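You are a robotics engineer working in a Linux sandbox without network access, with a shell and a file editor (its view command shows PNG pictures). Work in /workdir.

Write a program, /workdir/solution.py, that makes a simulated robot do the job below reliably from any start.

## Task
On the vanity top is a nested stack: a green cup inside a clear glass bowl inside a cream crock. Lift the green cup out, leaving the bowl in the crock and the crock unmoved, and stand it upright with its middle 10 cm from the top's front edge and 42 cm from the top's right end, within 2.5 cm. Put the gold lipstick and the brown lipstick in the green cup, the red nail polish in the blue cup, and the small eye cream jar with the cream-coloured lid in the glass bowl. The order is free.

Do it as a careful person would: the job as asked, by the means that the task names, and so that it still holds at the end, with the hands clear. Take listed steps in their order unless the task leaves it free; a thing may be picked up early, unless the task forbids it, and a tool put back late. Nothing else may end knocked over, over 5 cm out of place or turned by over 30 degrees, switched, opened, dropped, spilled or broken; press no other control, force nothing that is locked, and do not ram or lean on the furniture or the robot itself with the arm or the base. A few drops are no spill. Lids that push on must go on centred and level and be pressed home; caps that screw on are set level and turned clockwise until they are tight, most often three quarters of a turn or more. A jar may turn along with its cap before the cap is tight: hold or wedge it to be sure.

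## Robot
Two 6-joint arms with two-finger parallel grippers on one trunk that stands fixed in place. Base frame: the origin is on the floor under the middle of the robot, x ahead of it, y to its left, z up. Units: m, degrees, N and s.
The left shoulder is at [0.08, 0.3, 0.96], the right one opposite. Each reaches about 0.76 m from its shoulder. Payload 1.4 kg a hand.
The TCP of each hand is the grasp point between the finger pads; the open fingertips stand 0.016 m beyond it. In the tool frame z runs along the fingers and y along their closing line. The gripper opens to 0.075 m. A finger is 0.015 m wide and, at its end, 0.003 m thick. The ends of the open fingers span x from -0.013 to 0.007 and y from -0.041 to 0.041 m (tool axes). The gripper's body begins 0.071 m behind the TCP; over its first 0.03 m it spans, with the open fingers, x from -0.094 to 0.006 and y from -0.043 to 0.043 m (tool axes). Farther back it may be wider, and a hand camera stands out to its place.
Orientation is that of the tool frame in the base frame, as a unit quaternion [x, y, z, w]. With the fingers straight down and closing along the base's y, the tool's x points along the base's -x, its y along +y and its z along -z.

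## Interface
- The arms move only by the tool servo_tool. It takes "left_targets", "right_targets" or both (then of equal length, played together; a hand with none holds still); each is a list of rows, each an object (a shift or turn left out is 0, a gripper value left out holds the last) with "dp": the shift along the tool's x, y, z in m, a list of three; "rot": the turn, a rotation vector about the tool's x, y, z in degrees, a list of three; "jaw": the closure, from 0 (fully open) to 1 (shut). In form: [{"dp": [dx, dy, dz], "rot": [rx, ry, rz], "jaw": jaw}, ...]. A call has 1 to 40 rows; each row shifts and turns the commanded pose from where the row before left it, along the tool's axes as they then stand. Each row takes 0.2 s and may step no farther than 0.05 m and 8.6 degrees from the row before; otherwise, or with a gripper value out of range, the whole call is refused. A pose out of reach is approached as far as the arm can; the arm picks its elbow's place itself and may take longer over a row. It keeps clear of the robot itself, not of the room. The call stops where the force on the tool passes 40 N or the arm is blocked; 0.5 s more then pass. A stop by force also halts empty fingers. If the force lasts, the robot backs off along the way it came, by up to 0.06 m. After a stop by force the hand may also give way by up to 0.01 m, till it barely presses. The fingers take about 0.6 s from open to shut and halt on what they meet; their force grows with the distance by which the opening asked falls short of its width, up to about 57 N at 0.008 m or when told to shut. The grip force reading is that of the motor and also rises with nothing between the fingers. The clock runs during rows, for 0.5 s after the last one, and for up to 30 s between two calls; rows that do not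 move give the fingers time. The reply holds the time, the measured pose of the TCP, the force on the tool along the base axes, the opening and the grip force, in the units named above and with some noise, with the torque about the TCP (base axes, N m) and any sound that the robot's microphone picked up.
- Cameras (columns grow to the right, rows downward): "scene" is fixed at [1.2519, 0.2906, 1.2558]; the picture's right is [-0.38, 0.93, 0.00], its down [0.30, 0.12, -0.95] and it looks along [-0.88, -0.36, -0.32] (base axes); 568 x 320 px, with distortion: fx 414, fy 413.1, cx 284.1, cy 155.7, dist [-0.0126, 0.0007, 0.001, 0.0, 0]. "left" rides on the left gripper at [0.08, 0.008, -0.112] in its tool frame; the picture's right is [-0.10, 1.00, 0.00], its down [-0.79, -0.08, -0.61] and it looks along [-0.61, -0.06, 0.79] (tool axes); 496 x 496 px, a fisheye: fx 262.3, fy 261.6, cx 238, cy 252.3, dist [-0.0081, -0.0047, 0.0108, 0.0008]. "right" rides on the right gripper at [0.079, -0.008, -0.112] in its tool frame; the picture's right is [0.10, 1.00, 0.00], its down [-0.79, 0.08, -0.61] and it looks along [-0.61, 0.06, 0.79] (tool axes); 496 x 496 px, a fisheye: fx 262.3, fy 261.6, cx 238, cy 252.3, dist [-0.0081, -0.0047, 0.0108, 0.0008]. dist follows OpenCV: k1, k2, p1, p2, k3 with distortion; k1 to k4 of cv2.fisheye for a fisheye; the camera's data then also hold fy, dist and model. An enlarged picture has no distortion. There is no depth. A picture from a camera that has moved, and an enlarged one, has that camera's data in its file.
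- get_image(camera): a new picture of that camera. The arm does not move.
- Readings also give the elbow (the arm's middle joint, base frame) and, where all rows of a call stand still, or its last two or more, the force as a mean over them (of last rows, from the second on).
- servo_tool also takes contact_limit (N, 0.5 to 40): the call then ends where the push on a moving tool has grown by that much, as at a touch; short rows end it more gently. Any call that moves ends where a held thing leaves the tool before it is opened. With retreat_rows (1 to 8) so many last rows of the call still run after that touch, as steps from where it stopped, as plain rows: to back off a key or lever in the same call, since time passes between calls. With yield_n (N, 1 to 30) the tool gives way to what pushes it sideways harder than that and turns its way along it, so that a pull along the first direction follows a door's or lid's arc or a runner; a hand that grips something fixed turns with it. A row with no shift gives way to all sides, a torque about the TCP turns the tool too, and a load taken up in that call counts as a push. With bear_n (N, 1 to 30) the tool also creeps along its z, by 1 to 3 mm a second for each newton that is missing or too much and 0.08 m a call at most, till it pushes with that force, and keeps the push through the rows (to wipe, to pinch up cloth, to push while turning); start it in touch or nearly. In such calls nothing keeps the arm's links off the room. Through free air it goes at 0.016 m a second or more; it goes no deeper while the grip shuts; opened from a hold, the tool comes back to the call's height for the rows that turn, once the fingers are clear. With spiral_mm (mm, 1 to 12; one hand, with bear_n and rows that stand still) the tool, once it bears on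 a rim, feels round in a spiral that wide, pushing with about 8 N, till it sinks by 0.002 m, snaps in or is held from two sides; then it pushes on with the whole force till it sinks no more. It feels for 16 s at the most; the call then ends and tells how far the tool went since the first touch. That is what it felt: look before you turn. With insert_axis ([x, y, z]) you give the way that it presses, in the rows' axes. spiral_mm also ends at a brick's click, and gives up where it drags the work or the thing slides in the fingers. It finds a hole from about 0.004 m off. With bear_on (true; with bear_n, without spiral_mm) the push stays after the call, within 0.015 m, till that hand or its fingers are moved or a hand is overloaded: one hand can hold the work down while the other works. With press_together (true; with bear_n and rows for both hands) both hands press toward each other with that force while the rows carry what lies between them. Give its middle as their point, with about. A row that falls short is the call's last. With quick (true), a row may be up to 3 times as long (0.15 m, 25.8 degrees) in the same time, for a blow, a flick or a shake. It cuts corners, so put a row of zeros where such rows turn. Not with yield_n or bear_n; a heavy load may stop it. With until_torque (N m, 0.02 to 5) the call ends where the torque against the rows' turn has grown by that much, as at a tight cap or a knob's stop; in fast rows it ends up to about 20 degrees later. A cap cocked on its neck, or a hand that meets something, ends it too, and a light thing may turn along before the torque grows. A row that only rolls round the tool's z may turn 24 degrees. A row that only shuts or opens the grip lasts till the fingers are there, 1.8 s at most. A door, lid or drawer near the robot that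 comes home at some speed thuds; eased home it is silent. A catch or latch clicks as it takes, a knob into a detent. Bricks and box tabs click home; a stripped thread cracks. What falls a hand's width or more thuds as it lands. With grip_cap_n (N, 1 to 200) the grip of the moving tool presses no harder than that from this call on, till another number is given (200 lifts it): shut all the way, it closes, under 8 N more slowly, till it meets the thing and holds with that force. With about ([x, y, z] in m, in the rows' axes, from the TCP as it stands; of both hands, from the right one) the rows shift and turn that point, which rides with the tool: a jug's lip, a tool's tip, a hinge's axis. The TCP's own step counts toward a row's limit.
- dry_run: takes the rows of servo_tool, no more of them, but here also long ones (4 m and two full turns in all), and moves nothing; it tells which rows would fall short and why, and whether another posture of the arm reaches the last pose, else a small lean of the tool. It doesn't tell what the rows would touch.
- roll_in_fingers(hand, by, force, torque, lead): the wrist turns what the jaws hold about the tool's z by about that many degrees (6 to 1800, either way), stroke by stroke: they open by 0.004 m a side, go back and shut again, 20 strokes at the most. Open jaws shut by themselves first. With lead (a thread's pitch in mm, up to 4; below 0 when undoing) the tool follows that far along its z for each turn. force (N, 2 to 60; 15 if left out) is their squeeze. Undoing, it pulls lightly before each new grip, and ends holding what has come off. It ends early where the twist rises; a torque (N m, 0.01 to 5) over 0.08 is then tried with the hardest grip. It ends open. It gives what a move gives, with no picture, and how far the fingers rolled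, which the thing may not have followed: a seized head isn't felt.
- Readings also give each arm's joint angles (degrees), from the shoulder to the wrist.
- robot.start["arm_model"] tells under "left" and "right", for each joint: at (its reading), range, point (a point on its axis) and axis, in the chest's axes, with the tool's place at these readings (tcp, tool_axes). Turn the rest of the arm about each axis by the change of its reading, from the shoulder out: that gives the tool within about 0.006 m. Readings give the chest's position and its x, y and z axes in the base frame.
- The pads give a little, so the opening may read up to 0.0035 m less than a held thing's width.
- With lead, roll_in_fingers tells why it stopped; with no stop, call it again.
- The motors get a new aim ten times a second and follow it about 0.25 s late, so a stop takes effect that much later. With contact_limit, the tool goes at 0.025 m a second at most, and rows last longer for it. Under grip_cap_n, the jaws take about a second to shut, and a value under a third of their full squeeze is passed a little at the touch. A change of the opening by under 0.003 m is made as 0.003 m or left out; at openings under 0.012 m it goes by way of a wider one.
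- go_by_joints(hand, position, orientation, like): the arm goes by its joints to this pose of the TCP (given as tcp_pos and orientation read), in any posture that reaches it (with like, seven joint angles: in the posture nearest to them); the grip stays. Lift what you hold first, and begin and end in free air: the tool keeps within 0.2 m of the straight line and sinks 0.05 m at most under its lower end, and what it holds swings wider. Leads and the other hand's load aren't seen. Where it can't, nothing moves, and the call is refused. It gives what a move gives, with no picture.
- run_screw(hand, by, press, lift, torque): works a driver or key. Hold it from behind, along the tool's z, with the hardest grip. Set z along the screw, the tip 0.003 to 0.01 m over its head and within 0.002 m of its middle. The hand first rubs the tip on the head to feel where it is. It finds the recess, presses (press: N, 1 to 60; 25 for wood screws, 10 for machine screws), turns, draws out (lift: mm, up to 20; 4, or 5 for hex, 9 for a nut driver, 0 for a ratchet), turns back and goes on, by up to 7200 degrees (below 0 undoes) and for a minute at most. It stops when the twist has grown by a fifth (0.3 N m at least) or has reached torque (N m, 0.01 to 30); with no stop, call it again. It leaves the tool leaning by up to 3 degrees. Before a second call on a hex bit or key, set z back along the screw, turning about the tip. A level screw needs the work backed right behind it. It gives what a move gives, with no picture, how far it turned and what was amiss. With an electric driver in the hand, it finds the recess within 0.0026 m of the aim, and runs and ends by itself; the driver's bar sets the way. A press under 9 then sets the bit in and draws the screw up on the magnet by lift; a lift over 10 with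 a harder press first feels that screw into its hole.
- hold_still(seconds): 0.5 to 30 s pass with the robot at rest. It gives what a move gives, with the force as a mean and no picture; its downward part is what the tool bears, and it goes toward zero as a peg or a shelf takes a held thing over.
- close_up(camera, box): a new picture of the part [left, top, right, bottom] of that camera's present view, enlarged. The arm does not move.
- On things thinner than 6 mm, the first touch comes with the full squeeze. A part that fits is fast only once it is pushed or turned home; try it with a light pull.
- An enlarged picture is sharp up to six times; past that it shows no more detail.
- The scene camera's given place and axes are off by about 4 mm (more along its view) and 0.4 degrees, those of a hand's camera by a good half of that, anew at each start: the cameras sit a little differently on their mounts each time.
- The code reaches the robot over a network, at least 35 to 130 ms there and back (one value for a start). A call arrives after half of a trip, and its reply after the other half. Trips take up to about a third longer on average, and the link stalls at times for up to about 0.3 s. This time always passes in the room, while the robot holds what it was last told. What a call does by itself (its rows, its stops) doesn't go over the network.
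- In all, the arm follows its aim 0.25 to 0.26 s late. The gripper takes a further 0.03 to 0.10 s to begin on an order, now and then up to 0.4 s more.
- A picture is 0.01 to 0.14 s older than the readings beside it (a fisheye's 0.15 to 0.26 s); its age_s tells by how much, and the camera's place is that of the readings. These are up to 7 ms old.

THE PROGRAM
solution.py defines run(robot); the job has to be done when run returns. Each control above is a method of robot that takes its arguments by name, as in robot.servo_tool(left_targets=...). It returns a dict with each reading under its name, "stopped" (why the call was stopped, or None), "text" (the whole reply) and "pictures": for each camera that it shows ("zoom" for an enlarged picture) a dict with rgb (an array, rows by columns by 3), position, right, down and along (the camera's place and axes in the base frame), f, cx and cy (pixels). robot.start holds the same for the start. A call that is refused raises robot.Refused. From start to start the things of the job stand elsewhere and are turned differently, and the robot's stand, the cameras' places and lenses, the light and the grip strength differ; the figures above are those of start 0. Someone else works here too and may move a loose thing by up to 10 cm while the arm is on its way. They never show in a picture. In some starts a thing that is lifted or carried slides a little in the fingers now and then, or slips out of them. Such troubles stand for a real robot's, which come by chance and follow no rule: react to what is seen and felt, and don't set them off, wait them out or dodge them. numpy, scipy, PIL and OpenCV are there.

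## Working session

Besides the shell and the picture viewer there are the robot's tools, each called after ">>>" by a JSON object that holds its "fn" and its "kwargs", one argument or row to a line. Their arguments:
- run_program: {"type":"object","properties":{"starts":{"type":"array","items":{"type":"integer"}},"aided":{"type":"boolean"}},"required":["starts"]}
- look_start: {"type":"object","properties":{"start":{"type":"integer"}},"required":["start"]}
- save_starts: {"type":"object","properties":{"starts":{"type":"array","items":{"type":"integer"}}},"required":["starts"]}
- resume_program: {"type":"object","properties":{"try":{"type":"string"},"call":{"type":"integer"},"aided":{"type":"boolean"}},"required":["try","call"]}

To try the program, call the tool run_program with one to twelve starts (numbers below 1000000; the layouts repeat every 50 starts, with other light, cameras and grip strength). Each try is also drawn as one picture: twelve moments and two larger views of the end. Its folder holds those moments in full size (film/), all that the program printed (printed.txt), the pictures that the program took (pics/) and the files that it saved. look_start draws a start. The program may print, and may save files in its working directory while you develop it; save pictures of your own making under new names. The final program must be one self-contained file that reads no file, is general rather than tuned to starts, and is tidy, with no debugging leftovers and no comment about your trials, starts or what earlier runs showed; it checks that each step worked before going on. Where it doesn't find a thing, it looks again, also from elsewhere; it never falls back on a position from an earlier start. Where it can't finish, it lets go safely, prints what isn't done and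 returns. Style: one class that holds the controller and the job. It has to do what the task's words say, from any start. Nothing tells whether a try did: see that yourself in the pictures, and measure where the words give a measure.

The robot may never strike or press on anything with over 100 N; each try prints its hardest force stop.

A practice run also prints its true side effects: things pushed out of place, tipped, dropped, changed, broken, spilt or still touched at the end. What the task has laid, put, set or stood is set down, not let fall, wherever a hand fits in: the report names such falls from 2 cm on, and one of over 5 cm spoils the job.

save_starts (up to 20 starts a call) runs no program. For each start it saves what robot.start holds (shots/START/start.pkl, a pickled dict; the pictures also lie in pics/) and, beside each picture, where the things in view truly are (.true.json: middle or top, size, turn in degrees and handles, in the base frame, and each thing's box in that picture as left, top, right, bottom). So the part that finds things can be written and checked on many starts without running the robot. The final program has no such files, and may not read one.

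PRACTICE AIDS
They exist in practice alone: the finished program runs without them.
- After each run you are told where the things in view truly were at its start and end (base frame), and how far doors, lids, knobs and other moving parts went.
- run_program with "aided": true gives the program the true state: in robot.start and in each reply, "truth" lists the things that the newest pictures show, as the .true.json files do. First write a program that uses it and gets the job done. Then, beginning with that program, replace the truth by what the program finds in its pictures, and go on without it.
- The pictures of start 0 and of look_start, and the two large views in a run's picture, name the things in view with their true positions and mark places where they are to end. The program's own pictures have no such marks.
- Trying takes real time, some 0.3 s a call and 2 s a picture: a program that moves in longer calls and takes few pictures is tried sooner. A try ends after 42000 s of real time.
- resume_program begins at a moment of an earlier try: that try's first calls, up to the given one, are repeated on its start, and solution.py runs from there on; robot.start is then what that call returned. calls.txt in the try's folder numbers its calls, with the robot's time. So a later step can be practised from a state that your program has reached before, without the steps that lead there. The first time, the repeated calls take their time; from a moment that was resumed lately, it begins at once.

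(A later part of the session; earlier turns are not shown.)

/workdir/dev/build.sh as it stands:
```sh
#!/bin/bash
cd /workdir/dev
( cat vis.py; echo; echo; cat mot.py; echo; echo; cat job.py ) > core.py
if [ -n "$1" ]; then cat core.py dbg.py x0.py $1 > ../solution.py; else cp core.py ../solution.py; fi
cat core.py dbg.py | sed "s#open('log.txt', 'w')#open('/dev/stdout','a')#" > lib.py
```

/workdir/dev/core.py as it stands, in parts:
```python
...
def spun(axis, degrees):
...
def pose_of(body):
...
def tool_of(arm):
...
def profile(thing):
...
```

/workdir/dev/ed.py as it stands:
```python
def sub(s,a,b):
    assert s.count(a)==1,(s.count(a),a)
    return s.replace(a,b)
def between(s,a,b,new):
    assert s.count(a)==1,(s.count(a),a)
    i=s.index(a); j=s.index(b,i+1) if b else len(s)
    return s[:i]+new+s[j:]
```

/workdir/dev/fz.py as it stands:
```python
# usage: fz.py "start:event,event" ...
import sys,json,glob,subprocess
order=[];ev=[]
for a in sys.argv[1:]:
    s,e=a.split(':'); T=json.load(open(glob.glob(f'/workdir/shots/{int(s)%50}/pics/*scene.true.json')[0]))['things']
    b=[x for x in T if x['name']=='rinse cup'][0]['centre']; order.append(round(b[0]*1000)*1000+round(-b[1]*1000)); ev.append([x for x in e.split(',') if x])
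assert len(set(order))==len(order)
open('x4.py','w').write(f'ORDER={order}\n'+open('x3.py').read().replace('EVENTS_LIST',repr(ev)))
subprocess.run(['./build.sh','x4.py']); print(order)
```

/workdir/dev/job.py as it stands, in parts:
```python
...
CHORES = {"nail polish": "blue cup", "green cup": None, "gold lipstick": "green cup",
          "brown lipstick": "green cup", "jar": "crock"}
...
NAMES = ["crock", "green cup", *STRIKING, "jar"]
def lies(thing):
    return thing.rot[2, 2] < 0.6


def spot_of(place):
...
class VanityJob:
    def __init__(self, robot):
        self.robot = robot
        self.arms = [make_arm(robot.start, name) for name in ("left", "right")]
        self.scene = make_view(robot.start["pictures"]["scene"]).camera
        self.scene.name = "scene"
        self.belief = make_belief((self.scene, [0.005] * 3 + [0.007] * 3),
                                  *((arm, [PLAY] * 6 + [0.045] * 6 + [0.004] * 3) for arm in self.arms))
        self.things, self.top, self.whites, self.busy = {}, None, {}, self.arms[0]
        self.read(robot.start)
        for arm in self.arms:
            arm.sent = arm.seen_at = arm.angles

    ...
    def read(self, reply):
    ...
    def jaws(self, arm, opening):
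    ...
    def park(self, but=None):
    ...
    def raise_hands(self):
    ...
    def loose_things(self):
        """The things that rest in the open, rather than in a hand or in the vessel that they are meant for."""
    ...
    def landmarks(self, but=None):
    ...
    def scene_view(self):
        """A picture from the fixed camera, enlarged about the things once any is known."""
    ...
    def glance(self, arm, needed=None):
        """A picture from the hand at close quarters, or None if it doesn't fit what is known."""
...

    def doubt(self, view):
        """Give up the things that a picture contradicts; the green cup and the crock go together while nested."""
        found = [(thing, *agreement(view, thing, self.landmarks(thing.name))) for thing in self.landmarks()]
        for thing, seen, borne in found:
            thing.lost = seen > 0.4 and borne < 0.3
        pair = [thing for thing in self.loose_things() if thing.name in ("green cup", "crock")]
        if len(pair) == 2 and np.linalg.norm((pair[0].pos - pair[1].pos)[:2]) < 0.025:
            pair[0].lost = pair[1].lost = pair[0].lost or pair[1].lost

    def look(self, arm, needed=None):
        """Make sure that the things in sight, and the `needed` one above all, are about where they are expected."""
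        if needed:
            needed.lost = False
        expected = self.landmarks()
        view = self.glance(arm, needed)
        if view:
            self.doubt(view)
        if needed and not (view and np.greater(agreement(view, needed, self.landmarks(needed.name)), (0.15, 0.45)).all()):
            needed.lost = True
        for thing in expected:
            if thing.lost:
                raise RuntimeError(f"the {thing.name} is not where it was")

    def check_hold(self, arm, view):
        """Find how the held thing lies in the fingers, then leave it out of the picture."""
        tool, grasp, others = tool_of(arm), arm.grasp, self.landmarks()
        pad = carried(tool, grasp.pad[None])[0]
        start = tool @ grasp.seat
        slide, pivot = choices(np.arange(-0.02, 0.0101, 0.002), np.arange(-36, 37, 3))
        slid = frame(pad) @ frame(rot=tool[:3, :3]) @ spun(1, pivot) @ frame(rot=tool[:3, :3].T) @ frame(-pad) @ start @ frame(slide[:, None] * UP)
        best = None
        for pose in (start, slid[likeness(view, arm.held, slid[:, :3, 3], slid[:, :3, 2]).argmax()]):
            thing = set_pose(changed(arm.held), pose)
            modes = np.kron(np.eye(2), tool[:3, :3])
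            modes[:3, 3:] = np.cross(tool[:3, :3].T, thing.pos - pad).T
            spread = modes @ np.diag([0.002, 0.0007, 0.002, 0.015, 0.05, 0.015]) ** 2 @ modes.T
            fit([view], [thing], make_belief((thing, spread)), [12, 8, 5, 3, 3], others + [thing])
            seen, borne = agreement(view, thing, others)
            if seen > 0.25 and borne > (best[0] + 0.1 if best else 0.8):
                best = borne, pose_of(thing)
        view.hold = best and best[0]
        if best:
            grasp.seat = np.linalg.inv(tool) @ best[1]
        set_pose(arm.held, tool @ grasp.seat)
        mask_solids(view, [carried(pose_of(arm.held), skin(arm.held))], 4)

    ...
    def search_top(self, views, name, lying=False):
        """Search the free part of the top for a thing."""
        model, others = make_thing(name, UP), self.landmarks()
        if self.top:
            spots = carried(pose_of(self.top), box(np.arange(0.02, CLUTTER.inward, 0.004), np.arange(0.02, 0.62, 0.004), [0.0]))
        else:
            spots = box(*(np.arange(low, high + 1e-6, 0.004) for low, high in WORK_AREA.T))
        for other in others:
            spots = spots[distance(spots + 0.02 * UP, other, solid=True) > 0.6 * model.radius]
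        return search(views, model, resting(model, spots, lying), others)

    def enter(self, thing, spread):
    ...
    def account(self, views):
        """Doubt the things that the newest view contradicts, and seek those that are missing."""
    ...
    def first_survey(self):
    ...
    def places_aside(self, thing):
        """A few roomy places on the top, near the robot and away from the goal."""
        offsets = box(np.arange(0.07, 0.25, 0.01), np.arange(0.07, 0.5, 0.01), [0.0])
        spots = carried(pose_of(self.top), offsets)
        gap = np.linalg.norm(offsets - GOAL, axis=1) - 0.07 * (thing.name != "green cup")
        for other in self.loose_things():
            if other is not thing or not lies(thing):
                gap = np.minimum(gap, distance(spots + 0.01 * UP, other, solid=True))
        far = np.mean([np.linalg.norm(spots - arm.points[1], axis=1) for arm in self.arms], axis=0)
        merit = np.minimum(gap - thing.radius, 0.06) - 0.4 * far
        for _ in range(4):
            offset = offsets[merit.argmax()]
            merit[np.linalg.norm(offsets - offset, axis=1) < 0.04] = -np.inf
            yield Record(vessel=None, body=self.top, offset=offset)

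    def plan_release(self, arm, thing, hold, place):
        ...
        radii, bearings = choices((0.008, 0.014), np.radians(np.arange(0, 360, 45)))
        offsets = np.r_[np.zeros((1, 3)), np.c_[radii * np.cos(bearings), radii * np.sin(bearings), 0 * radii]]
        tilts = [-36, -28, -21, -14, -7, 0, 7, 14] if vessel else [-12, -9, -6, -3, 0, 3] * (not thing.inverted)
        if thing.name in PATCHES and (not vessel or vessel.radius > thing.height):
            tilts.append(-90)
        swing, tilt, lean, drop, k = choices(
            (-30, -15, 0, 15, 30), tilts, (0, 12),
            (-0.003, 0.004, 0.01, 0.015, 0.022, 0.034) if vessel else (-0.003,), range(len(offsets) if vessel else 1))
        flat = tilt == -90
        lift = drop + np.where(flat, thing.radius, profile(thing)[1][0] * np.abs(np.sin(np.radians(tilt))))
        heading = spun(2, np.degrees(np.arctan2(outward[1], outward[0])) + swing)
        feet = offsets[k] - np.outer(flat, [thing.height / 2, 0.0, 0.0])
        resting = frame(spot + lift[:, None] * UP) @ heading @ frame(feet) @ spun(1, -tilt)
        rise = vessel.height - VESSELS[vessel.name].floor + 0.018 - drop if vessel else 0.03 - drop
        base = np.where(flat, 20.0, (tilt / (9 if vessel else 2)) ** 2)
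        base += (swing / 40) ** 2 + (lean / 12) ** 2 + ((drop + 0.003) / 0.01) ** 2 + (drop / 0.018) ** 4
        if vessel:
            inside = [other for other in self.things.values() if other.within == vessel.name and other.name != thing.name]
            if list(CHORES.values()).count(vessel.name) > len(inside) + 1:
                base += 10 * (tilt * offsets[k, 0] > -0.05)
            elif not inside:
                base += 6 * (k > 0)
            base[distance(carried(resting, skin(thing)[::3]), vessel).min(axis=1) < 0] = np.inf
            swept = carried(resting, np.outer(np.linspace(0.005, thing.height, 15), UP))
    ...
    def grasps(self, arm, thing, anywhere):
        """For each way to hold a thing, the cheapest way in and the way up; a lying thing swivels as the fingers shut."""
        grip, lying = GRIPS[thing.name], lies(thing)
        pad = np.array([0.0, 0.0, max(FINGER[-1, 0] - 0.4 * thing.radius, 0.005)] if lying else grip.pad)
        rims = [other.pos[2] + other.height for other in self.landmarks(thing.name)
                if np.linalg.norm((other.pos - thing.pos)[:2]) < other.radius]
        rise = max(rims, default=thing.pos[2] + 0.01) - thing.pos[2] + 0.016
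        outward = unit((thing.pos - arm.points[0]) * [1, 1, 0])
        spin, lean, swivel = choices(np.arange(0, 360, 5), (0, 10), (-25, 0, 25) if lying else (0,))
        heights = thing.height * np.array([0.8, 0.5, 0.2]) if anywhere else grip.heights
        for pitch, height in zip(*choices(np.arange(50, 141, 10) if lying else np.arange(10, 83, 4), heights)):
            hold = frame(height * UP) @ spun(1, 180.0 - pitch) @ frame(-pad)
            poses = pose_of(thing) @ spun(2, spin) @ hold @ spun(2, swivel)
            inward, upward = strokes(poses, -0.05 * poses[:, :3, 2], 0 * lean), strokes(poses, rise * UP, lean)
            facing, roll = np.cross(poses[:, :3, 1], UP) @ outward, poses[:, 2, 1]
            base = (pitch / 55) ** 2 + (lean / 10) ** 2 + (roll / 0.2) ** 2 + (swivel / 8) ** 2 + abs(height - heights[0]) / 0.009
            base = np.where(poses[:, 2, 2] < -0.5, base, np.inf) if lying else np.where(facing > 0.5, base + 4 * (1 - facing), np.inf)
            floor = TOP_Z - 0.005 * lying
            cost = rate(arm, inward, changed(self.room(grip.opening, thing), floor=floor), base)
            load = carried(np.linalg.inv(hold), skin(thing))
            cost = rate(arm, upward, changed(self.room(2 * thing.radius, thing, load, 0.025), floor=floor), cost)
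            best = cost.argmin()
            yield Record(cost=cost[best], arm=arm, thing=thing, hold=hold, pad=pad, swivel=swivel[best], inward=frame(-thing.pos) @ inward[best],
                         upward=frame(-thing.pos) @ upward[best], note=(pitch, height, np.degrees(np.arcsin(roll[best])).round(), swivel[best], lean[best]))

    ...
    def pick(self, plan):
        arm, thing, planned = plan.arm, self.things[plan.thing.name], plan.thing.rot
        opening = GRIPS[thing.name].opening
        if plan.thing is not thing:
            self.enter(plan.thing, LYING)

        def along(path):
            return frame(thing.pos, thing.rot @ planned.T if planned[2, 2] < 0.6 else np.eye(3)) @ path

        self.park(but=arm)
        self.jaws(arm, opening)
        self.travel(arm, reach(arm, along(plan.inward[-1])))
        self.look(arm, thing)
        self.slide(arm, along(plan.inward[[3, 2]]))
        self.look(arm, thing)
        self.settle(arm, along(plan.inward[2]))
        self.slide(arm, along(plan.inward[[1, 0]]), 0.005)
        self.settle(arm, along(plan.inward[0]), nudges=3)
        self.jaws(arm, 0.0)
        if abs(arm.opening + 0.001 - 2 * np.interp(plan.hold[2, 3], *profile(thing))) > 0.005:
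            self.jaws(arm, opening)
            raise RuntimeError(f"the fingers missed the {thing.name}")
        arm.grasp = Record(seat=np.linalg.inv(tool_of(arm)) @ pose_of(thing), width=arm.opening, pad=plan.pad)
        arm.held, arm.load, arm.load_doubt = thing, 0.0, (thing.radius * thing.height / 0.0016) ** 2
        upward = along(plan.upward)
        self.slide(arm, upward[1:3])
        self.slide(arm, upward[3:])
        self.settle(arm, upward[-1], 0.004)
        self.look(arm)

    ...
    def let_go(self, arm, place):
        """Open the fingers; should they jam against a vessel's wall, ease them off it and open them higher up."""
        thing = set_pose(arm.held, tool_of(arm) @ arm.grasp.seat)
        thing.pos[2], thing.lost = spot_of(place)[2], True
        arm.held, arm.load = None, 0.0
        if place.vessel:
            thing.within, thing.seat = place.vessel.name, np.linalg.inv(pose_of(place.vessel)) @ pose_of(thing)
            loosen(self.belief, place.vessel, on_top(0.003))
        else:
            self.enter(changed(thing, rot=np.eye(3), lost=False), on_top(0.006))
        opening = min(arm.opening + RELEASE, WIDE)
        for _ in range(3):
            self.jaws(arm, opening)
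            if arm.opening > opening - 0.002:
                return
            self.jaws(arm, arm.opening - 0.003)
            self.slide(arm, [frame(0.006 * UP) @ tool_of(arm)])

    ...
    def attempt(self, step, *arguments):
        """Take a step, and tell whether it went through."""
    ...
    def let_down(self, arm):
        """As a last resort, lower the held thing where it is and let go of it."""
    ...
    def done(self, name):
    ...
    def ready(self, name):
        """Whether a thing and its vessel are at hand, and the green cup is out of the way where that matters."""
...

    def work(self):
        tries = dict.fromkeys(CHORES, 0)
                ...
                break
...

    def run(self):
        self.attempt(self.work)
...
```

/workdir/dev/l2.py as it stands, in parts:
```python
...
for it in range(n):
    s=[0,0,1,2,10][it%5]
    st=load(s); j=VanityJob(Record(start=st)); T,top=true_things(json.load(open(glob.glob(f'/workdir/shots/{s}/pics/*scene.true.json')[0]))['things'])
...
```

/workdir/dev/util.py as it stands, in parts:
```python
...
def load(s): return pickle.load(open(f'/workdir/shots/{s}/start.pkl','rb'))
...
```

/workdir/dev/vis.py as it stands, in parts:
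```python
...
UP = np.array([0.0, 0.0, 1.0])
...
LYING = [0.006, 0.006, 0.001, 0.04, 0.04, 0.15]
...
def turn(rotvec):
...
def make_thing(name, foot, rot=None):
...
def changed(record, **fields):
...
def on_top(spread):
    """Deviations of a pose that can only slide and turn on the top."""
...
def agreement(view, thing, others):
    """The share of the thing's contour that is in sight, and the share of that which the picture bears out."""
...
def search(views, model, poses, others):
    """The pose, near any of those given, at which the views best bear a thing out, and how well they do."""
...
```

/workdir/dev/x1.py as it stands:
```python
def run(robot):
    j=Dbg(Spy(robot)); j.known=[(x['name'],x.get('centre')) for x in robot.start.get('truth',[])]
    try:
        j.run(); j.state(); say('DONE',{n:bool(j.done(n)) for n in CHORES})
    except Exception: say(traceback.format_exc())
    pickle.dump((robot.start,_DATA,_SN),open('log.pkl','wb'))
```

```bash
cd /workdir/dev && sed -i 's/    return thing.rot\[2, 2\] < 0.6/    return bool(thing.rot[2, 2] < 0.6)/' job.py; ./build.sh x1.py; export OMP_NUM_THREADS=1 OPENBLAS_NUM_THREADS=1; time (timeout 560 python l2.py "brown lipstick" 20 0 c > /tmp/a.txt &  timeout 560 python l2.py "nail polish" 20 0 c > /tmp/b.txt; wait); cat /tmp/a.txt /tmp/b.txt | sed -E 's/\.0\b//g; s/, / /g; s/(0\.[0-9]{3})[0-9]+/\1/g'
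```

```text
0 mid [551.4 51.7] yaw 15 gap 62: [brown in l 19 [60 0.061 -1 -25 0] 6 [15 0 0 0.01 9]] 4 s
0 mid [543.7 17.4] yaw 0 gap 59: [brown in r 23 [70 0.061 0 25 0] 17 [0 7 0 0.022 15]] 3 s
1 mid [476.2 3.6] yaw 90 gap 126: [brown in l 9 [60 0.061 -0 0 0] 7 [15 0 12 0.01 9]] 4 s
2 mid [539 -42.4] yaw 240 gap 28: [brown in l 40 [80 0.052 14 25 0] 14 [15 -7 0 0.022 1]] 4 s
10 mid [561.3 34.7] yaw 135 gap 60: [brown aside r 23 [50 0.058 -3 -25 0] 0 [0 0 0 -0.003 0]] [brown in l 3 [58 0.061 0 0 0] 10 [15 7 12 0.015 9]] 12 s
0 mid [580.5 30.6] yaw 105 gap 42: [brown in l 23 [50 0.061 -6 25 0] 8 [15 7 12 0.01 9]] 2 s
0 mid [563.2 40.2] yaw 315 gap 58: [brown in r 38 [70 0.061 -10 -25 0] 17 [0 7 0 0.022 15]] 3 s
1 mid [641.3 41.4] yaw 285 gap 12: [brown aside l 26 [140 0.058 10 0 10] 22 [0 -90 0 -0.003 0]] [brown aside r 7 [100 0.058 0 0 0] 22 [0 -90 0 -0.003 0]] [brown in l 13 [70 0.061 5 0 0] 7 [15 0 0 0.015 9]] 18 s
2 mid [516.8 -82.7] yaw 270 gap 14: [brown in r 20 [90 0.061 -15 0 0] 13 [-15 -7 0 0.022 10]] 2 s
10 mid [630.9 78.7] yaw 315 gap 32: [brown aside l 11 [140 0.058 -0 0 0] 22 [0 -90 0 -0.003 0]] [brown aside l 9 [120 0.058 0 0 0] 22 [0 -90 0 -0.003 0]] [brown aside l 9 [120 0.058 0 0 0] 22 [0 -90 0 -0.003 0]] [brown aside l 9 [120 0.058 0 0 0] 22 [0 -90 0 -0.003 0]] 28 s
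0 mid [582.7 65.1] yaw 165 gap 36: [brown aside l 11 [140 0.058 -0 0 0] 22 [0 -90 0 -0.003 0]] [brown in r 6 [90 0.061 0 0 0] 14 [0 -7 0 0.022 8]] 11 s
0 mid [555.6 79.6] yaw 330 gap 55: [brown aside l 9 [120 0.058 0 0 0] 22 [0 -90 0 -0.003 0]] [brown in r 6 [90 0.061 0 0 0] 14 [0 -7 0 0.022 8]] 12 s
1 mid [629 150.1] yaw 300 gap 22: [brown in l 23 [50 0.061 -2 25 0] 8 [15 7 12 0.01 9]] 2 s
2 mid [439.1 -91.5] yaw 330 gap 68: [brown in r 7 [70 0.061 -0 0 0] 10 [-30 0 12 0.015 9]] 6 s
10 mid [587.9 -6.9] yaw 330 gap 22: [brown aside l 11 [140 0.058 0 0 0] 22 [0 -90 0 -0.003 0]] [brown aside l 9 [120 0.058 0 0 0] 22 [0 -90 0 -0.003 0]] [brown aside l 9 [120 0.058 0 0 0] 22 [0 -90 0 -0.003 0]] [brown aside l 9 [120 0.058 0 0 0] 22 [0 -90 0 -0.003 0]] 30 s
0 mid [603.3 135.9] yaw 15 gap 4: [brown in l 26 [70 0.061 -0 -25 0] 7 [15 -7 0 0.01 1]] 1 s
0 mid [577.6 8.2] yaw 105 gap 23: [brown in l 23 [50 0.061 -6 25 0] 8 [15 7 12 0.01 9]] 2 s
1 mid [661.2 78.8] yaw 75 gap 13: NONE 4 s
2 mid [539.4 -74] yaw 240 gap 12: [brown aside r 35 [120 0.058 -11 25 0] 22 [0 -90 0 -0.003 0]] [brown in r 7 [90 0.061 0 0 0] 13 [-15 -7 0 0.022 10]] 8 s
10 mid [646.5 105.7] yaw 45 gap 52: [brown in l 37 [50 0.061 10 0 0] 13 [15 14 12 0.015 9]] 2 s
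0 mid [446.4 -131.1] yaw 15 gap 41: [nail  aside r 7 [100 0.056 -10 0 0] 21 [0 -90 0 -0.003 0]] [nail  aside l 19 [70 0.056 -10 -25 0] 3 [0 -3 0 -0.003 0]] [nail  in r 1 [18 0.058 0 0 0] 7 [0 0 12 0.01 0]] 17 s
0 mid [483.5 -114.7] yaw 0 gap 41: [nail  aside r 9 [110 0.056 -10 0 0] 21 [0 -90 0 -0.003 0]] [nail  aside l 19 [70 0.056 -10 -25 0] 3 [0 -3 0 -0.003 0]] [nail  in r 1 [18 0.058 0 0 0] 7 [0 0 12 0.01 0]] 16 s
1 mid [489.4 -113.6] yaw 180 gap 28: [nail  aside l 17 [50 0.056 5 -25 0] 0 [0 0 0 -0.003 0]] [nail  in r 1 [18 0.058 0 0 0] 7 [0 0 12 0.01 0]] 8 s
2 mid [338.8 -149.7] yaw 90 gap 99: [nail  in r 8 [60 0.058 -10 0 0] 13 [0 -14 0 0.015 0]] 3 s
10 mid [493.6 -50.4] yaw 135 gap 53: [nail  in r 5 [50 0.058 -5 0 0] 12 [0 -7 0 0.022 0]] 2 s
0 mid [393.4 -143.1] yaw 15 gap 69: [nail  aside r 6 [100 0.056 -5 0 0] 21 [0 -90 0 -0.003 0]] [nail  aside l 19 [70 0.056 -10 -25 0] 3 [0 -3 0 -0.003 0]] [nail  in r 1 [18 0.058 0 0 0] 7 [0 0 12 0.01 0]] 17 s
0 mid [489.8 -61] yaw 315 gap 57: [nail  in r 6 [50 0.058 -0 0 0] 15 [0 -7 0 0.022 0]] 2 s
1 mid [409.2 -47.1] yaw 15 gap 130: [nail  aside l 23 [70 0.056 -16 -25 0] 3 [0 -3 0 -0.003 0]] [nail  in r 1 [18 0.058 0 0 0] 7 [0 0 12 0.01 0]] 10 s
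2 mid [439.2 -155.1] yaw 165 gap 30: [nail  in r 14 [50 0.058 -1 25 0] 11 [0 -7 0 0.022 0]] 2 s
10 mid [521.9 -84.8] yaw 300 gap 10: [nail  in r 24 [50 0.058 3 -25 0] 16 [0 -7 0 0.022 0]] 2 s
0 mid [445.5 -174] yaw 270 gap 30: [nail  in r 5 [50 0.058 5 0 0] 11 [0 -7 0 0.022 0]] 2 s
0 mid [452.1 -156.8] yaw 330 gap 5: [nail  in r 13 [50 0.058 -0 0 10] 15 [0 -7 0 0.022 0]] 2 s
1 mid [489.2 -97.9] yaw 15 gap 51: [nail  aside r 7 [110 0.056 -5 0 0] 21 [0 -90 0 -0.003 0]] [nail  aside l 21 [70 0.056 -10 -25 0] 3 [0 -3 0 -0.003 0]] [nail  in r 1 [18 0.058 0 0 0] 7 [0 0 12 0.01 0]] 17 s
2 mid [452.1 -174.5] yaw 345 gap 17: [nail  in r 34 [50 0.058 -7 25 0] 16 [0 -7 0 0.022 0]] 2 s
10 mid [528.2 -105] yaw 45 gap 16: [nail  aside r 21 [140 0.014 -10 0 0] 22 [0 -90 0 -0.003 0]] [nail  aside r 7 [110 0.056 0 0 0] 21 [0 -90 0 -0.003 0]] [nail  aside r 7 [110 0.056 0 0 0] 21 [0 -90 0 -0.003 0]] [nail  aside r 7 [110 0.056 0 0 0] 21 [0 -90 0 -0.003 0]] 24 s
0 mid [450.1 -116.7] yaw 180 gap 40: [nail  aside l 16 [50 0.056 5 -25 0] 0 [0 0 0 -0.003 0]] [nail  in r 1 [18 0.058 0 0 0] 7 [0 0 12 0.01 0]] 10 s
0 mid [447.3 -209.5] yaw 345 gap 6: [nail  aside r 12 [130 0.035 -0 0 0] 22 [0 -90 0 -0.003 0]] [nail  aside l 19 [70 0.056 -10 -25 0] 3 [0 -3 0 -0.003 0]] [nail  in r 1 [18 0.058 0 0 0] 7 [0 0 12 0.01 0]] 16 s
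1 mid [461.2 -54.7] yaw 285 gap 78: [nail  aside r 7 [100 0.056 5 0 0] 21 [0 -90 0 -0.003 0]] [nail  aside l 21 [70 0.056 -10 -25 0] 3 [0 -3 0 -0.003 0]] [nail  in r 1 [18 0.058 0 0 0] 7 [0 0 12 0.01 0]] 17 s
2 mid [498.3 -169.8] yaw 225 gap 7: [nail  aside r 25 [100 0.014 -17 -25 0] 21 [0 -90 0 -0.003 0]] [nail  aside l 15 [60 0.056 2 25 0] 0 [0 0 0 -0.003 0]] [nail  in r 1 [18 0.058 0 0 0] 6 [0 0 0 0.01 0]] 12 s
10 mid [455.4 -51.4] yaw 120 gap 80: [nail  in r 7 [60 0.058 -10 0 0] 13 [0 -14 0 0.015 0]] 3 s
real	3m3.865s
user	5m32.855s
sys	0m9.605s
```

```bash
cd /workdir/dev && cat > /tmp/e.py <<'E'
import sys; sys.path.insert(0,'/workdir/dev')
from ed import *
s=open('job.py').read()
s=sub(s,"""        flat = tilt == -90
""","""        flat = tilt == -90
        swing = np.where(flat, 3 * swing, swing)
""")
s=sub(s,"""        base = np.where(flat, 20.0, (tilt / (9 if vessel else 2)) ** 2)
        base += (swing / 40) ** 2 + (lean""","""        base = np.where(flat, 25 - np.abs(swing) / 9, (tilt / (9 if vessel else 2)) ** 2 + (swing / 40) ** 2)
        base += (lean""")
s=sub(s,"far = np.mean([","far = np.min([")
open('job.py','w').write(s)
l=open('l2.py').read()
l=sub(l,"s=[0,0,1,2,10][it%5]","s=[0,10,1,2,10][it%5]")
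open('l2.py','w').write(l)
E
python /tmp/e.py; ./build.sh x1.py; export OMP_NUM_THREADS=1 OPENBLAS_NUM_THREADS=1; time ( (timeout 400 python l2.py "brown lipstick" 20 0 c;  timeout 170 python l2.py "jar" 15 0 c) > /tmp/a.txt &  timeout 560 python l2.py "nail polish" 20 0 c > /tmp/b.txt; wait); cat /tmp/a.txt /tmp/b.txt | sed -E 's/\.0\b//g; s/, / /g; s/(0\.[0-9]{3})[0-9]+/\1/g' | grep "aside\|NONE\|jar" | sed 's/ -0.003 0\]//g'
```

```text
10 mid [614.7 88.4] yaw 0 gap 59: [brown aside l 11 [130 0.058 0 0 0] 22 [45 -90 0] [brown in l 19 [70 0.061 4 -25 0] 9 [15 0 12 0.015 9]] 8 s
10 mid [561.3 34.7] yaw 135 gap 60: [brown aside r 23 [50 0.058 -3 -25 0] 0 [0 0 0] [brown in l 3 [58 0.061 0 0 0] 10 [15 7 12 0.015 9]] 12 s
10 mid [634.2 111.2] yaw 315 gap 58: [brown aside l 11 [140 0.058 -0 0 0] 22 [-45 -90 0] [brown in l 19 [70 0.061 -4 25 0] 9 [15 0 12 0.015 9]] 11 s
1 mid [641.3 41.4] yaw 285 gap 12: [brown aside l 26 [140 0.058 10 0 10] 22 [-45 -90 0] [brown in l 19 [60 0.061 2 25 0] 7 [15 0 12 0.01 9]] 11 s
10 mid [630.9 78.7] yaw 315 gap 32: [brown aside l 11 [140 0.058 -0 0 0] 22 [-45 -90 0] [brown in l 19 [70 0.061 -4 25 0] 9 [15 0 12 0.015 9]] 11 s
0 mid [582.7 65.1] yaw 165 gap 36: [brown aside l 11 [140 0.058 -0 0 0] 22 [-45 -90 0] [brown in r 7 [90 0.061 0 0 0] 14 [0 -7 0 0.022 8]] 12 s
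10 mid [626.6 150.6] yaw 330 gap 55: [brown aside l 10 [130 0.058 0 0 0] 22 [45 -90 0] [brown in l 19 [70 0.061 4 -25 0] 9 [15 0 12 0.015 9]] 9 s
10 mid [587.9 -6.9] yaw 330 gap 22: [brown aside l 11 [140 0.058 0 0 0] 22 [-45 -90 0] [brown in l 19 [70 0.061 -4 25 0] 9 [15 0 12 0.015 9]] 12 s
10 mid [648.6 79.2] yaw 105 gap 23: [brown aside l 24 [140 0.058 1 -25 0] 22 [-45 -90 0] [brown in l 19 [70 0.061 -4 25 0] 8 [0 0 0 0.015 9]] 9 s
1 mid [661.2 78.8] yaw 75 gap 13: NONE 4 s
2 mid [539.4 -74] yaw 240 gap 12: [brown aside r 35 [120 0.058 -11 25 0] 17 [-90 -90 0] [brown in r 7 [70 0.061 0 0 0] 9 [-30 0 12 0.015 9]] 8 s
0 mid [575.3 -31.7] yaw 15 gap 5: [jar aside r 29 [130 0.008 2 25 0] 17 [-90 -90 0] [jar in r 4 [60 0.032 0 0 0] 4 [-15 -7 0 0.01 0]] 10 s
10 mid [682 53.9] yaw 0 gap 3: NONE 4 s
1 mid [466.2 12.1] yaw 285 gap 132: [jar in r 5 [60 0.032 5 0 0] 6 [-15 -7 12 0.01 0]] 7 s
2 mid [472.6 -43.4] yaw 90 gap 71: [jar in r 6 [70 0.032 -0 0 0] 5 [-15 -14 0 0.004 0]] 5 s
10 mid [598.9 -6] yaw 210 gap 23: [jar in l 11 [50 0.032 10 0 0] 14 [0 14 12 0.015 0]] 3 s
0 mid [556.8 -14.6] yaw 135 gap 33: [jar in r 12 [60 0.032 -15 0 0] 4 [-15 -7 0 0.01 0]] 4 s
10 mid [595.9 30.7] yaw 15 gap 37: [jar in l 16 [50 0.032 7 -25 0] 13 [0 14 12 0.015 0]] 5 s
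1 mid [541 57.2] yaw 330 gap 94: [jar in r 11 [50 0.032 -10 0 0] 6 [-15 0 12 0.01 0]] 5 s
2 mid [586.9 7.6] yaw 315 gap 33: [jar in r 42 [70 0.02 -20 0 0] 9 [-15 -21 0 0.01 0]] 5 s
10 mid [547.8 68.8] yaw 315 gap 101: [jar in r 20 [60 0.032 -10 -25 0] 12 [-15 0 12 0.015 0]] 5 s
0 mid [512.8 28.1] yaw 15 gap 90: [jar in l 14 [60 0.032 4 -25 0] 8 [0 0 12 0.015 0]] 8 s
10 mid [678.2 54.4] yaw 165 gap 2: NONE 4 s
1 mid [627.1 59.9] yaw 330 gap 43: [jar aside l 8 [140 0.032 -0 0 0] 21 [-45 -90 0] [jar in r 6 [50 0.032 5 0 0] 6 [-15 0 12 0.01 0]] 14 s
2 mid [481.8 -128.3] yaw 330 gap 32: [jar in r 9 [50 0.032 -0 0 0] 2 [-15 -7 0 0.004 0]] 4 s
10 mid [670 54.2] yaw 15 gap 8: NONE 4 s
0 mid [446.4 -131.1] yaw 15 gap 41: [nail  aside r 7 [100 0.056 -10 0 0] 16 [90 -90 0] [nail  in r 6 [50 0.058 -5 0 0] 11 [0 -7 0 0.022 0]] 8 s
10 mid [546.7 -56.7] yaw 0 gap 48: [nail  aside r 9 [130 0.056 -5 0 0] 21 [45 -90 0] [nail  in r 14 [50 0.058 2 -25 0] 16 [0 -7 0 0.022 0]] 7 s
1 mid [489.4 -113.6] yaw 180 gap 28: [nail  aside l 17 [50 0.056 5 -25 0] 0 [0 0 0] [nail  in r 1 [18 0.058 0 0 0] 7 [0 0 12 0.01 0]] 8 s
0 mid [393.4 -143.1] yaw 15 gap 69: [nail  aside r 6 [100 0.056 -5 0 0] 16 [90 -90 0] [nail  in r 6 [50 0.058 -5 0 0] 11 [0 -7 0 0.022 0]] 9 s
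1 mid [409.2 -47.1] yaw 15 gap 130: [nail  aside r 5 [100 0.056 -0 0 0] 16 [90 -90 0] [nail  in r 6 [60 0.058 -5 0 0] 13 [0 -14 0 0.015 0]] 9 s
1 mid [489.2 -97.9] yaw 15 gap 51: [nail  aside r 7 [110 0.056 -5 0 0] 17 [-90 -90 0] [nail  in r 10 [50 0.058 -10 0 0] 15 [0 -7 0 0.022 0]] 8 s
10 mid [528.2 -105] yaw 45 gap 16: [nail  aside r 21 [140 0.014 -10 0 0] 21 [45 -90 0] [nail  in r 14 [50 0.058 2 -25 0] 16 [0 -7 0 0.022 0]] 8 s
0 mid [450.1 -116.7] yaw 180 gap 40: [nail  aside l 16 [50 0.056 5 -25 0] 0 [0 0 0] [nail  in r 1 [18 0.058 0 0 0] 7 [0 0 12 0.01 0]] 9 s
10 mid [601.3 -73.6] yaw 225 gap 10: NONE 4 s
1 mid [520.2 -118] yaw 285 gap 0: [nail  aside r 18 [70 0.056 -4 -25 0] 17 [90 -90 0] [nail  in r 10 [50 0.058 -10 0 0] 15 [0 -7 0 0.022 0]] 7 s
10 mid [502 -101.2] yaw 0 gap 18: [nail  aside r 10 [140 0.056 0 0 0] 21 [45 -90 0] [nail  in r 14 [50 0.058 2 -25 0] 16 [0 -7 0 0.022 0]] 8 s
real	3m41.957s
user	5m18.749s
sys	0m8.383s
```

```bash
cd /workdir/dev && cat > /tmp/e.py <<'E'
import glob,re,numpy as np,collections
A=collections.defaultdict(list);N=collections.defaultdict(list)
for f in sorted(glob.glob('/workdir/runs/01[89]*/log.txt')):
    for l in open(f):
        if l.startswith('look') and ' ok ' in l:
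            need=re.search(r"\('(.*?)', ",l); need=need and need.group(1)[:5]
            for n,a,b in re.findall(r'(crock|green|blue |nail |gold |brown|jar):([\d.]+)/([\d.]+)',l):
                if n==need: N[n].append((float(b),float(a)))
                elif float(a)>=0.3: A[n].append((float(b),float(a)))
for t,X in(('needed',N),('others',A)):
    for n,v in X.items(): print(t,n,len(v),np.percentile([x[0] for x in v],[5,25,50]).round(2),sorted(v)[:7])
E
python /tmp/e.py
```

```text
needed nail  20 [0.76 0.81 0.84] [(0.69, 0.7), (0.76, 0.8), (0.77, 0.7), (0.79, 0.7), (0.8, 0.8), (0.81, 0.8), (0.82, 0.7)]
needed blue  20 [0.92 0.94 0.96] [(0.91, 0.5), (0.92, 0.4), (0.93, 0.5), (0.93, 0.5), (0.93, 0.5), (0.94, 0.5), (0.94, 0.5)]
needed green 62 [0.76 0.84 0.91] [(0.73, 0.4), (0.75, 0.8), (0.75, 0.9), (0.76, 0.9), (0.77, 0.9), (0.78, 0.9), (0.79, 0.9)]
needed gold  20 [0.92 0.93 0.96] [(0.91, 0.7), (0.92, 0.7), (0.93, 0.7), (0.93, 0.7), (0.93, 0.7), (0.93, 0.7), (0.94, 0.7)]
needed brown 20 [0.89 0.97 0.97] [(0.88, 1.0), (0.89, 1.0), (0.9, 1.0), (0.96, 1.0), (0.97, 1.0), (0.97, 1.0), (0.97, 1.0)]
needed jar 20 [0.86 0.9  0.92] [(0.86, 0.8), (0.86, 0.8), (0.89, 0.8), (0.89, 0.8), (0.89, 0.8), (0.91, 0.8), (0.91, 0.8)]
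needed crock 20 [0.86 0.9  0.91] [(0.83, 0.8), (0.86, 0.8), (0.87, 0.8), (0.89, 0.8), (0.89, 0.9), (0.9, 0.8), (0.91, 0.8)]
others crock 281 [0.67 0.81 0.88] [(0.56, 0.9), (0.59, 0.3), (0.59, 0.9), (0.61, 0.9), (0.63, 0.3), (0.63, 0.4), (0.64, 0.4)]
others green 193 [0.76 0.87 0.92] [(0.63, 1.0), (0.65, 0.6), (0.68, 0.6), (0.68, 0.6), (0.69, 0.6), (0.69, 1.0), (0.72, 0.7)]
others blue  164 [0.66 0.87 0.95] [(0.1, 0.3), (0.45, 0.3), (0.54, 0.9), (0.58, 0.3), (0.59, 0.4), (0.63, 0.3), (0.63, 1.0)]
others nail  27 [0.83 0.9  0.96] [(0.76, 0.4), (0.83, 0.7), (0.84, 0.7), (0.86, 0.5), (0.87, 0.7), (0.88, 0.5), (0.89, 0.5)]
others gold  82 [0.85 0.96 1.  ] [(0.62, 0.5), (0.78, 0.3), (0.8, 0.7), (0.81, 0.5), (0.85, 0.6), (0.86, 0.4), (0.88, 0.6)]
others brown 113 [0.77 0.89 0.95] [(0.01, 0.6), (0.72, 0.3), (0.73, 1.0), (0.75, 1.0), (0.75, 1.0), (0.76, 1.0), (0.77, 1.0)]
others jar 163 [0.76 0.86 0.91] [(0.18, 0.3), (0.27, 0.3), (0.63, 0.5), (0.69, 0.5), (0.7, 0.5), (0.7, 0.5), (0.73, 0.5)]
```

```bash
cd /workdir/dev && cat > /tmp/e.py <<'E'
import sys; sys.path.insert(0,'/workdir/dev')
from ed import *
s=open('job.py').read()
s=sub(s,"+ abs(height - heights[0]) / 0.009\n","+ abs(height - heights[0]) / 0.009\n            base += 8 * thing.inverted\n")
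s=between(s,"    def doubt(self, view):","    def check_hold(",'''    def doubt(self, view):
        """Give up the things that a picture contradicts or shows better elsewhere; nested things go together."""
        found = [(thing, *agreement(view, thing, self.landmarks(thing.name))) for thing in self.landmarks()]
        for thing, seen, borne in found:
            thing.lost = seen > 0.4 and borne < 0.3
            if self.top and not thing.lost and seen > 0.2 and borne < 0.75:
                rival = self.search_top([view], thing.name)
                thing.lost = rival.score > max(borne + 0.05, 0.7) and np.linalg.norm(rival.thing.pos - thing.pos) > 0.015
        pair = [thing for thing in self.loose_things() if thing.name in ("green cup", "crock")]
        if len(pair) == 2 and np.linalg.norm((pair[0].pos - pair[1].pos)[:2]) < 0.025:
            pair[0].lost = pair[1].lost = pair[0].lost or pair[1].lost

    def look(self, arm, needed=None):
        """Make sure that the things in sight, and the `needed` one above all, are about where they are expected."""
        if needed:
            needed.lost = False
        expected = self.landmarks()
        view = self.glance(arm, needed)
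        if view:
            self.doubt(view)
        if needed:
            seen, borne = agreement(view, needed, self.landmarks(needed.name)) if view else (0.0, 0.0)
            if seen < 0.15 or borne < max(0.62 - 0.1 * self.doubts[needed.name], 0.4):
                needed.lost = True
                self.doubts[needed.name] += 1
        for thing in expected:
            if thing.lost:
                raise RuntimeError(f"the {thing.name} is not where it was")

''')
s=sub(s,"""        self.things, self.top, self.whites, self.busy = {}, None, {}, self.arms[0]
""","""        self.things, self.top, self.whites, self.busy = {}, None, {}, self.arms[0]
        self.doubts, self.tries = dict.fromkeys(NAMES, 0), dict.fromkeys(CHORES, 0)
""")
s=sub(s,"model, others = make_thing(name, UP), self.landmarks()","model, others = make_thing(name, UP), self.landmarks(name)")
s=sub(s,"""        if abs(arm.opening + 0.001 - 2 * np.interp(plan.hold[2, 3], *profile(thing))) > 0.005:
            self.jaws(arm, opening)
            raise RuntimeError(f"the fingers missed the {thing.name}")
        arm.grasp = Record(seat=np.linalg.inv(tool_of(arm)) @ pose_of(thing), width=arm.opening, pad=plan.pad)
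""","""        if not 2 * np.interp(plan.hold[2, 3], *profile(thing)) - 0.006 < arm.opening < 2 * thing.radius + 0.003:
            self.jaws(arm, opening)
            thing.lost = True
            raise RuntimeError(f"the fingers missed the {thing.name}")
        seat = spun(2, plan.swivel) @ np.linalg.inv(tool_of(arm)) @ pose_of(thing)
        arm.grasp = Record(seat=seat, width=arm.opening, pad=plan.pad)
""")
s=sub(s,"thing.pos[2], thing.lost = spot_of(place)[2], True","thing.pos[2], thing.lost = spot_of(place)[2] + thing.radius * lies(thing), True")
s=sub(s,"""        else:
            self.enter(changed(thing, rot=np.eye(3), lost=False), on_top(0.006))""","""        elif lies(thing):
            self.enter(changed(thing, lost=False), LYING)
        else:
            self.enter(changed(thing, rot=np.eye(3), lost=False), on_top(0.006))""")
s=between(s,"    def work(self):","    def run(self):",'''    def next_chore(self):
        """The first thing that can be seen to; after two tries the others take their turn."""
        waiting = [name for name, tries in self.tries.items() if not self.done(name) and self.ready(name) and tries < 8]
        return self.things[min(waiting, key=lambda name: self.tries[name] // 2)] if waiting and self.top else None

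    def last_look(self):
        self.park()
        self.account([self.scene_view()])

    def work(self):
        self.raise_hands()
        self.first_survey()
        while thing := self.next_chore():
            self.tries[thing.name] += 1
            self.attempt(self.carry, thing)
            if self.busy.held:
                return self.let_down(self.busy)
            self.attempt(self.survey, self.busy, thing.pos)
            if not self.next_chore():
                self.last_look()

''')
open('job.py','w').write(s)
E
python /tmp/e.py; python fz.py "17:drop brown lipstick" "19:drop jar,move gold lipstick" "20:drop gold lipstick,vessel jar" "21:move brown lipstick,drop brown lipstick,move green cup"; python - <<'E'
import json,glob
for s in range(17,50):
    T=json.load(open(glob.glob(f'/workdir/shots/{s}/pics/*scene.true.json')[0]))['things']
    print(s,[x['top'][:2] for x in T if x['name']=='right vanity top'][0],end='; ')
E
```

```text
[438249, 453199, 453239, 477209]
17 [0.608, -0.099]; 18 [0.714, 0.007]; 19 [0.608, -0.099]; 20 [0.608, -0.099]; 21 [0.643, -0.064]; 22 [0.643, -0.064]; 23 [0.679, -0.028]; 24 [0.643, -0.064]; 25 [0.608, -0.099]; 26 [0.643, -0.064]; 27 [0.608, -0.028]; 28 [0.643, -0.064]; 29 [0.608, -0.028]; 30 [0.608, -0.099]; 31 [0.643, -0.064]; 32 [0.608, -0.028]; 33 [0.643, -0.064]; 34 [0.679, -0.028]; 35 [0.608, -0.028]; 36 [0.608, -0.028]; 37 [0.643, -0.064]; 38 [0.643, -0.064]; 39 [0.643, -0.064]; 40 [0.643, -0.064]; 41 [0.643, -0.064]; 42 [0.608, -0.028]; 43 [0.643, -0.064]; 44 [0.643, -0.064]; 45 [0.643, -0.064]; 46 [0.643, -0.064]; 47 [0.608, -0.099]; 48 [0.608, -0.028]; 49 [0.608, -0.099]; 
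```

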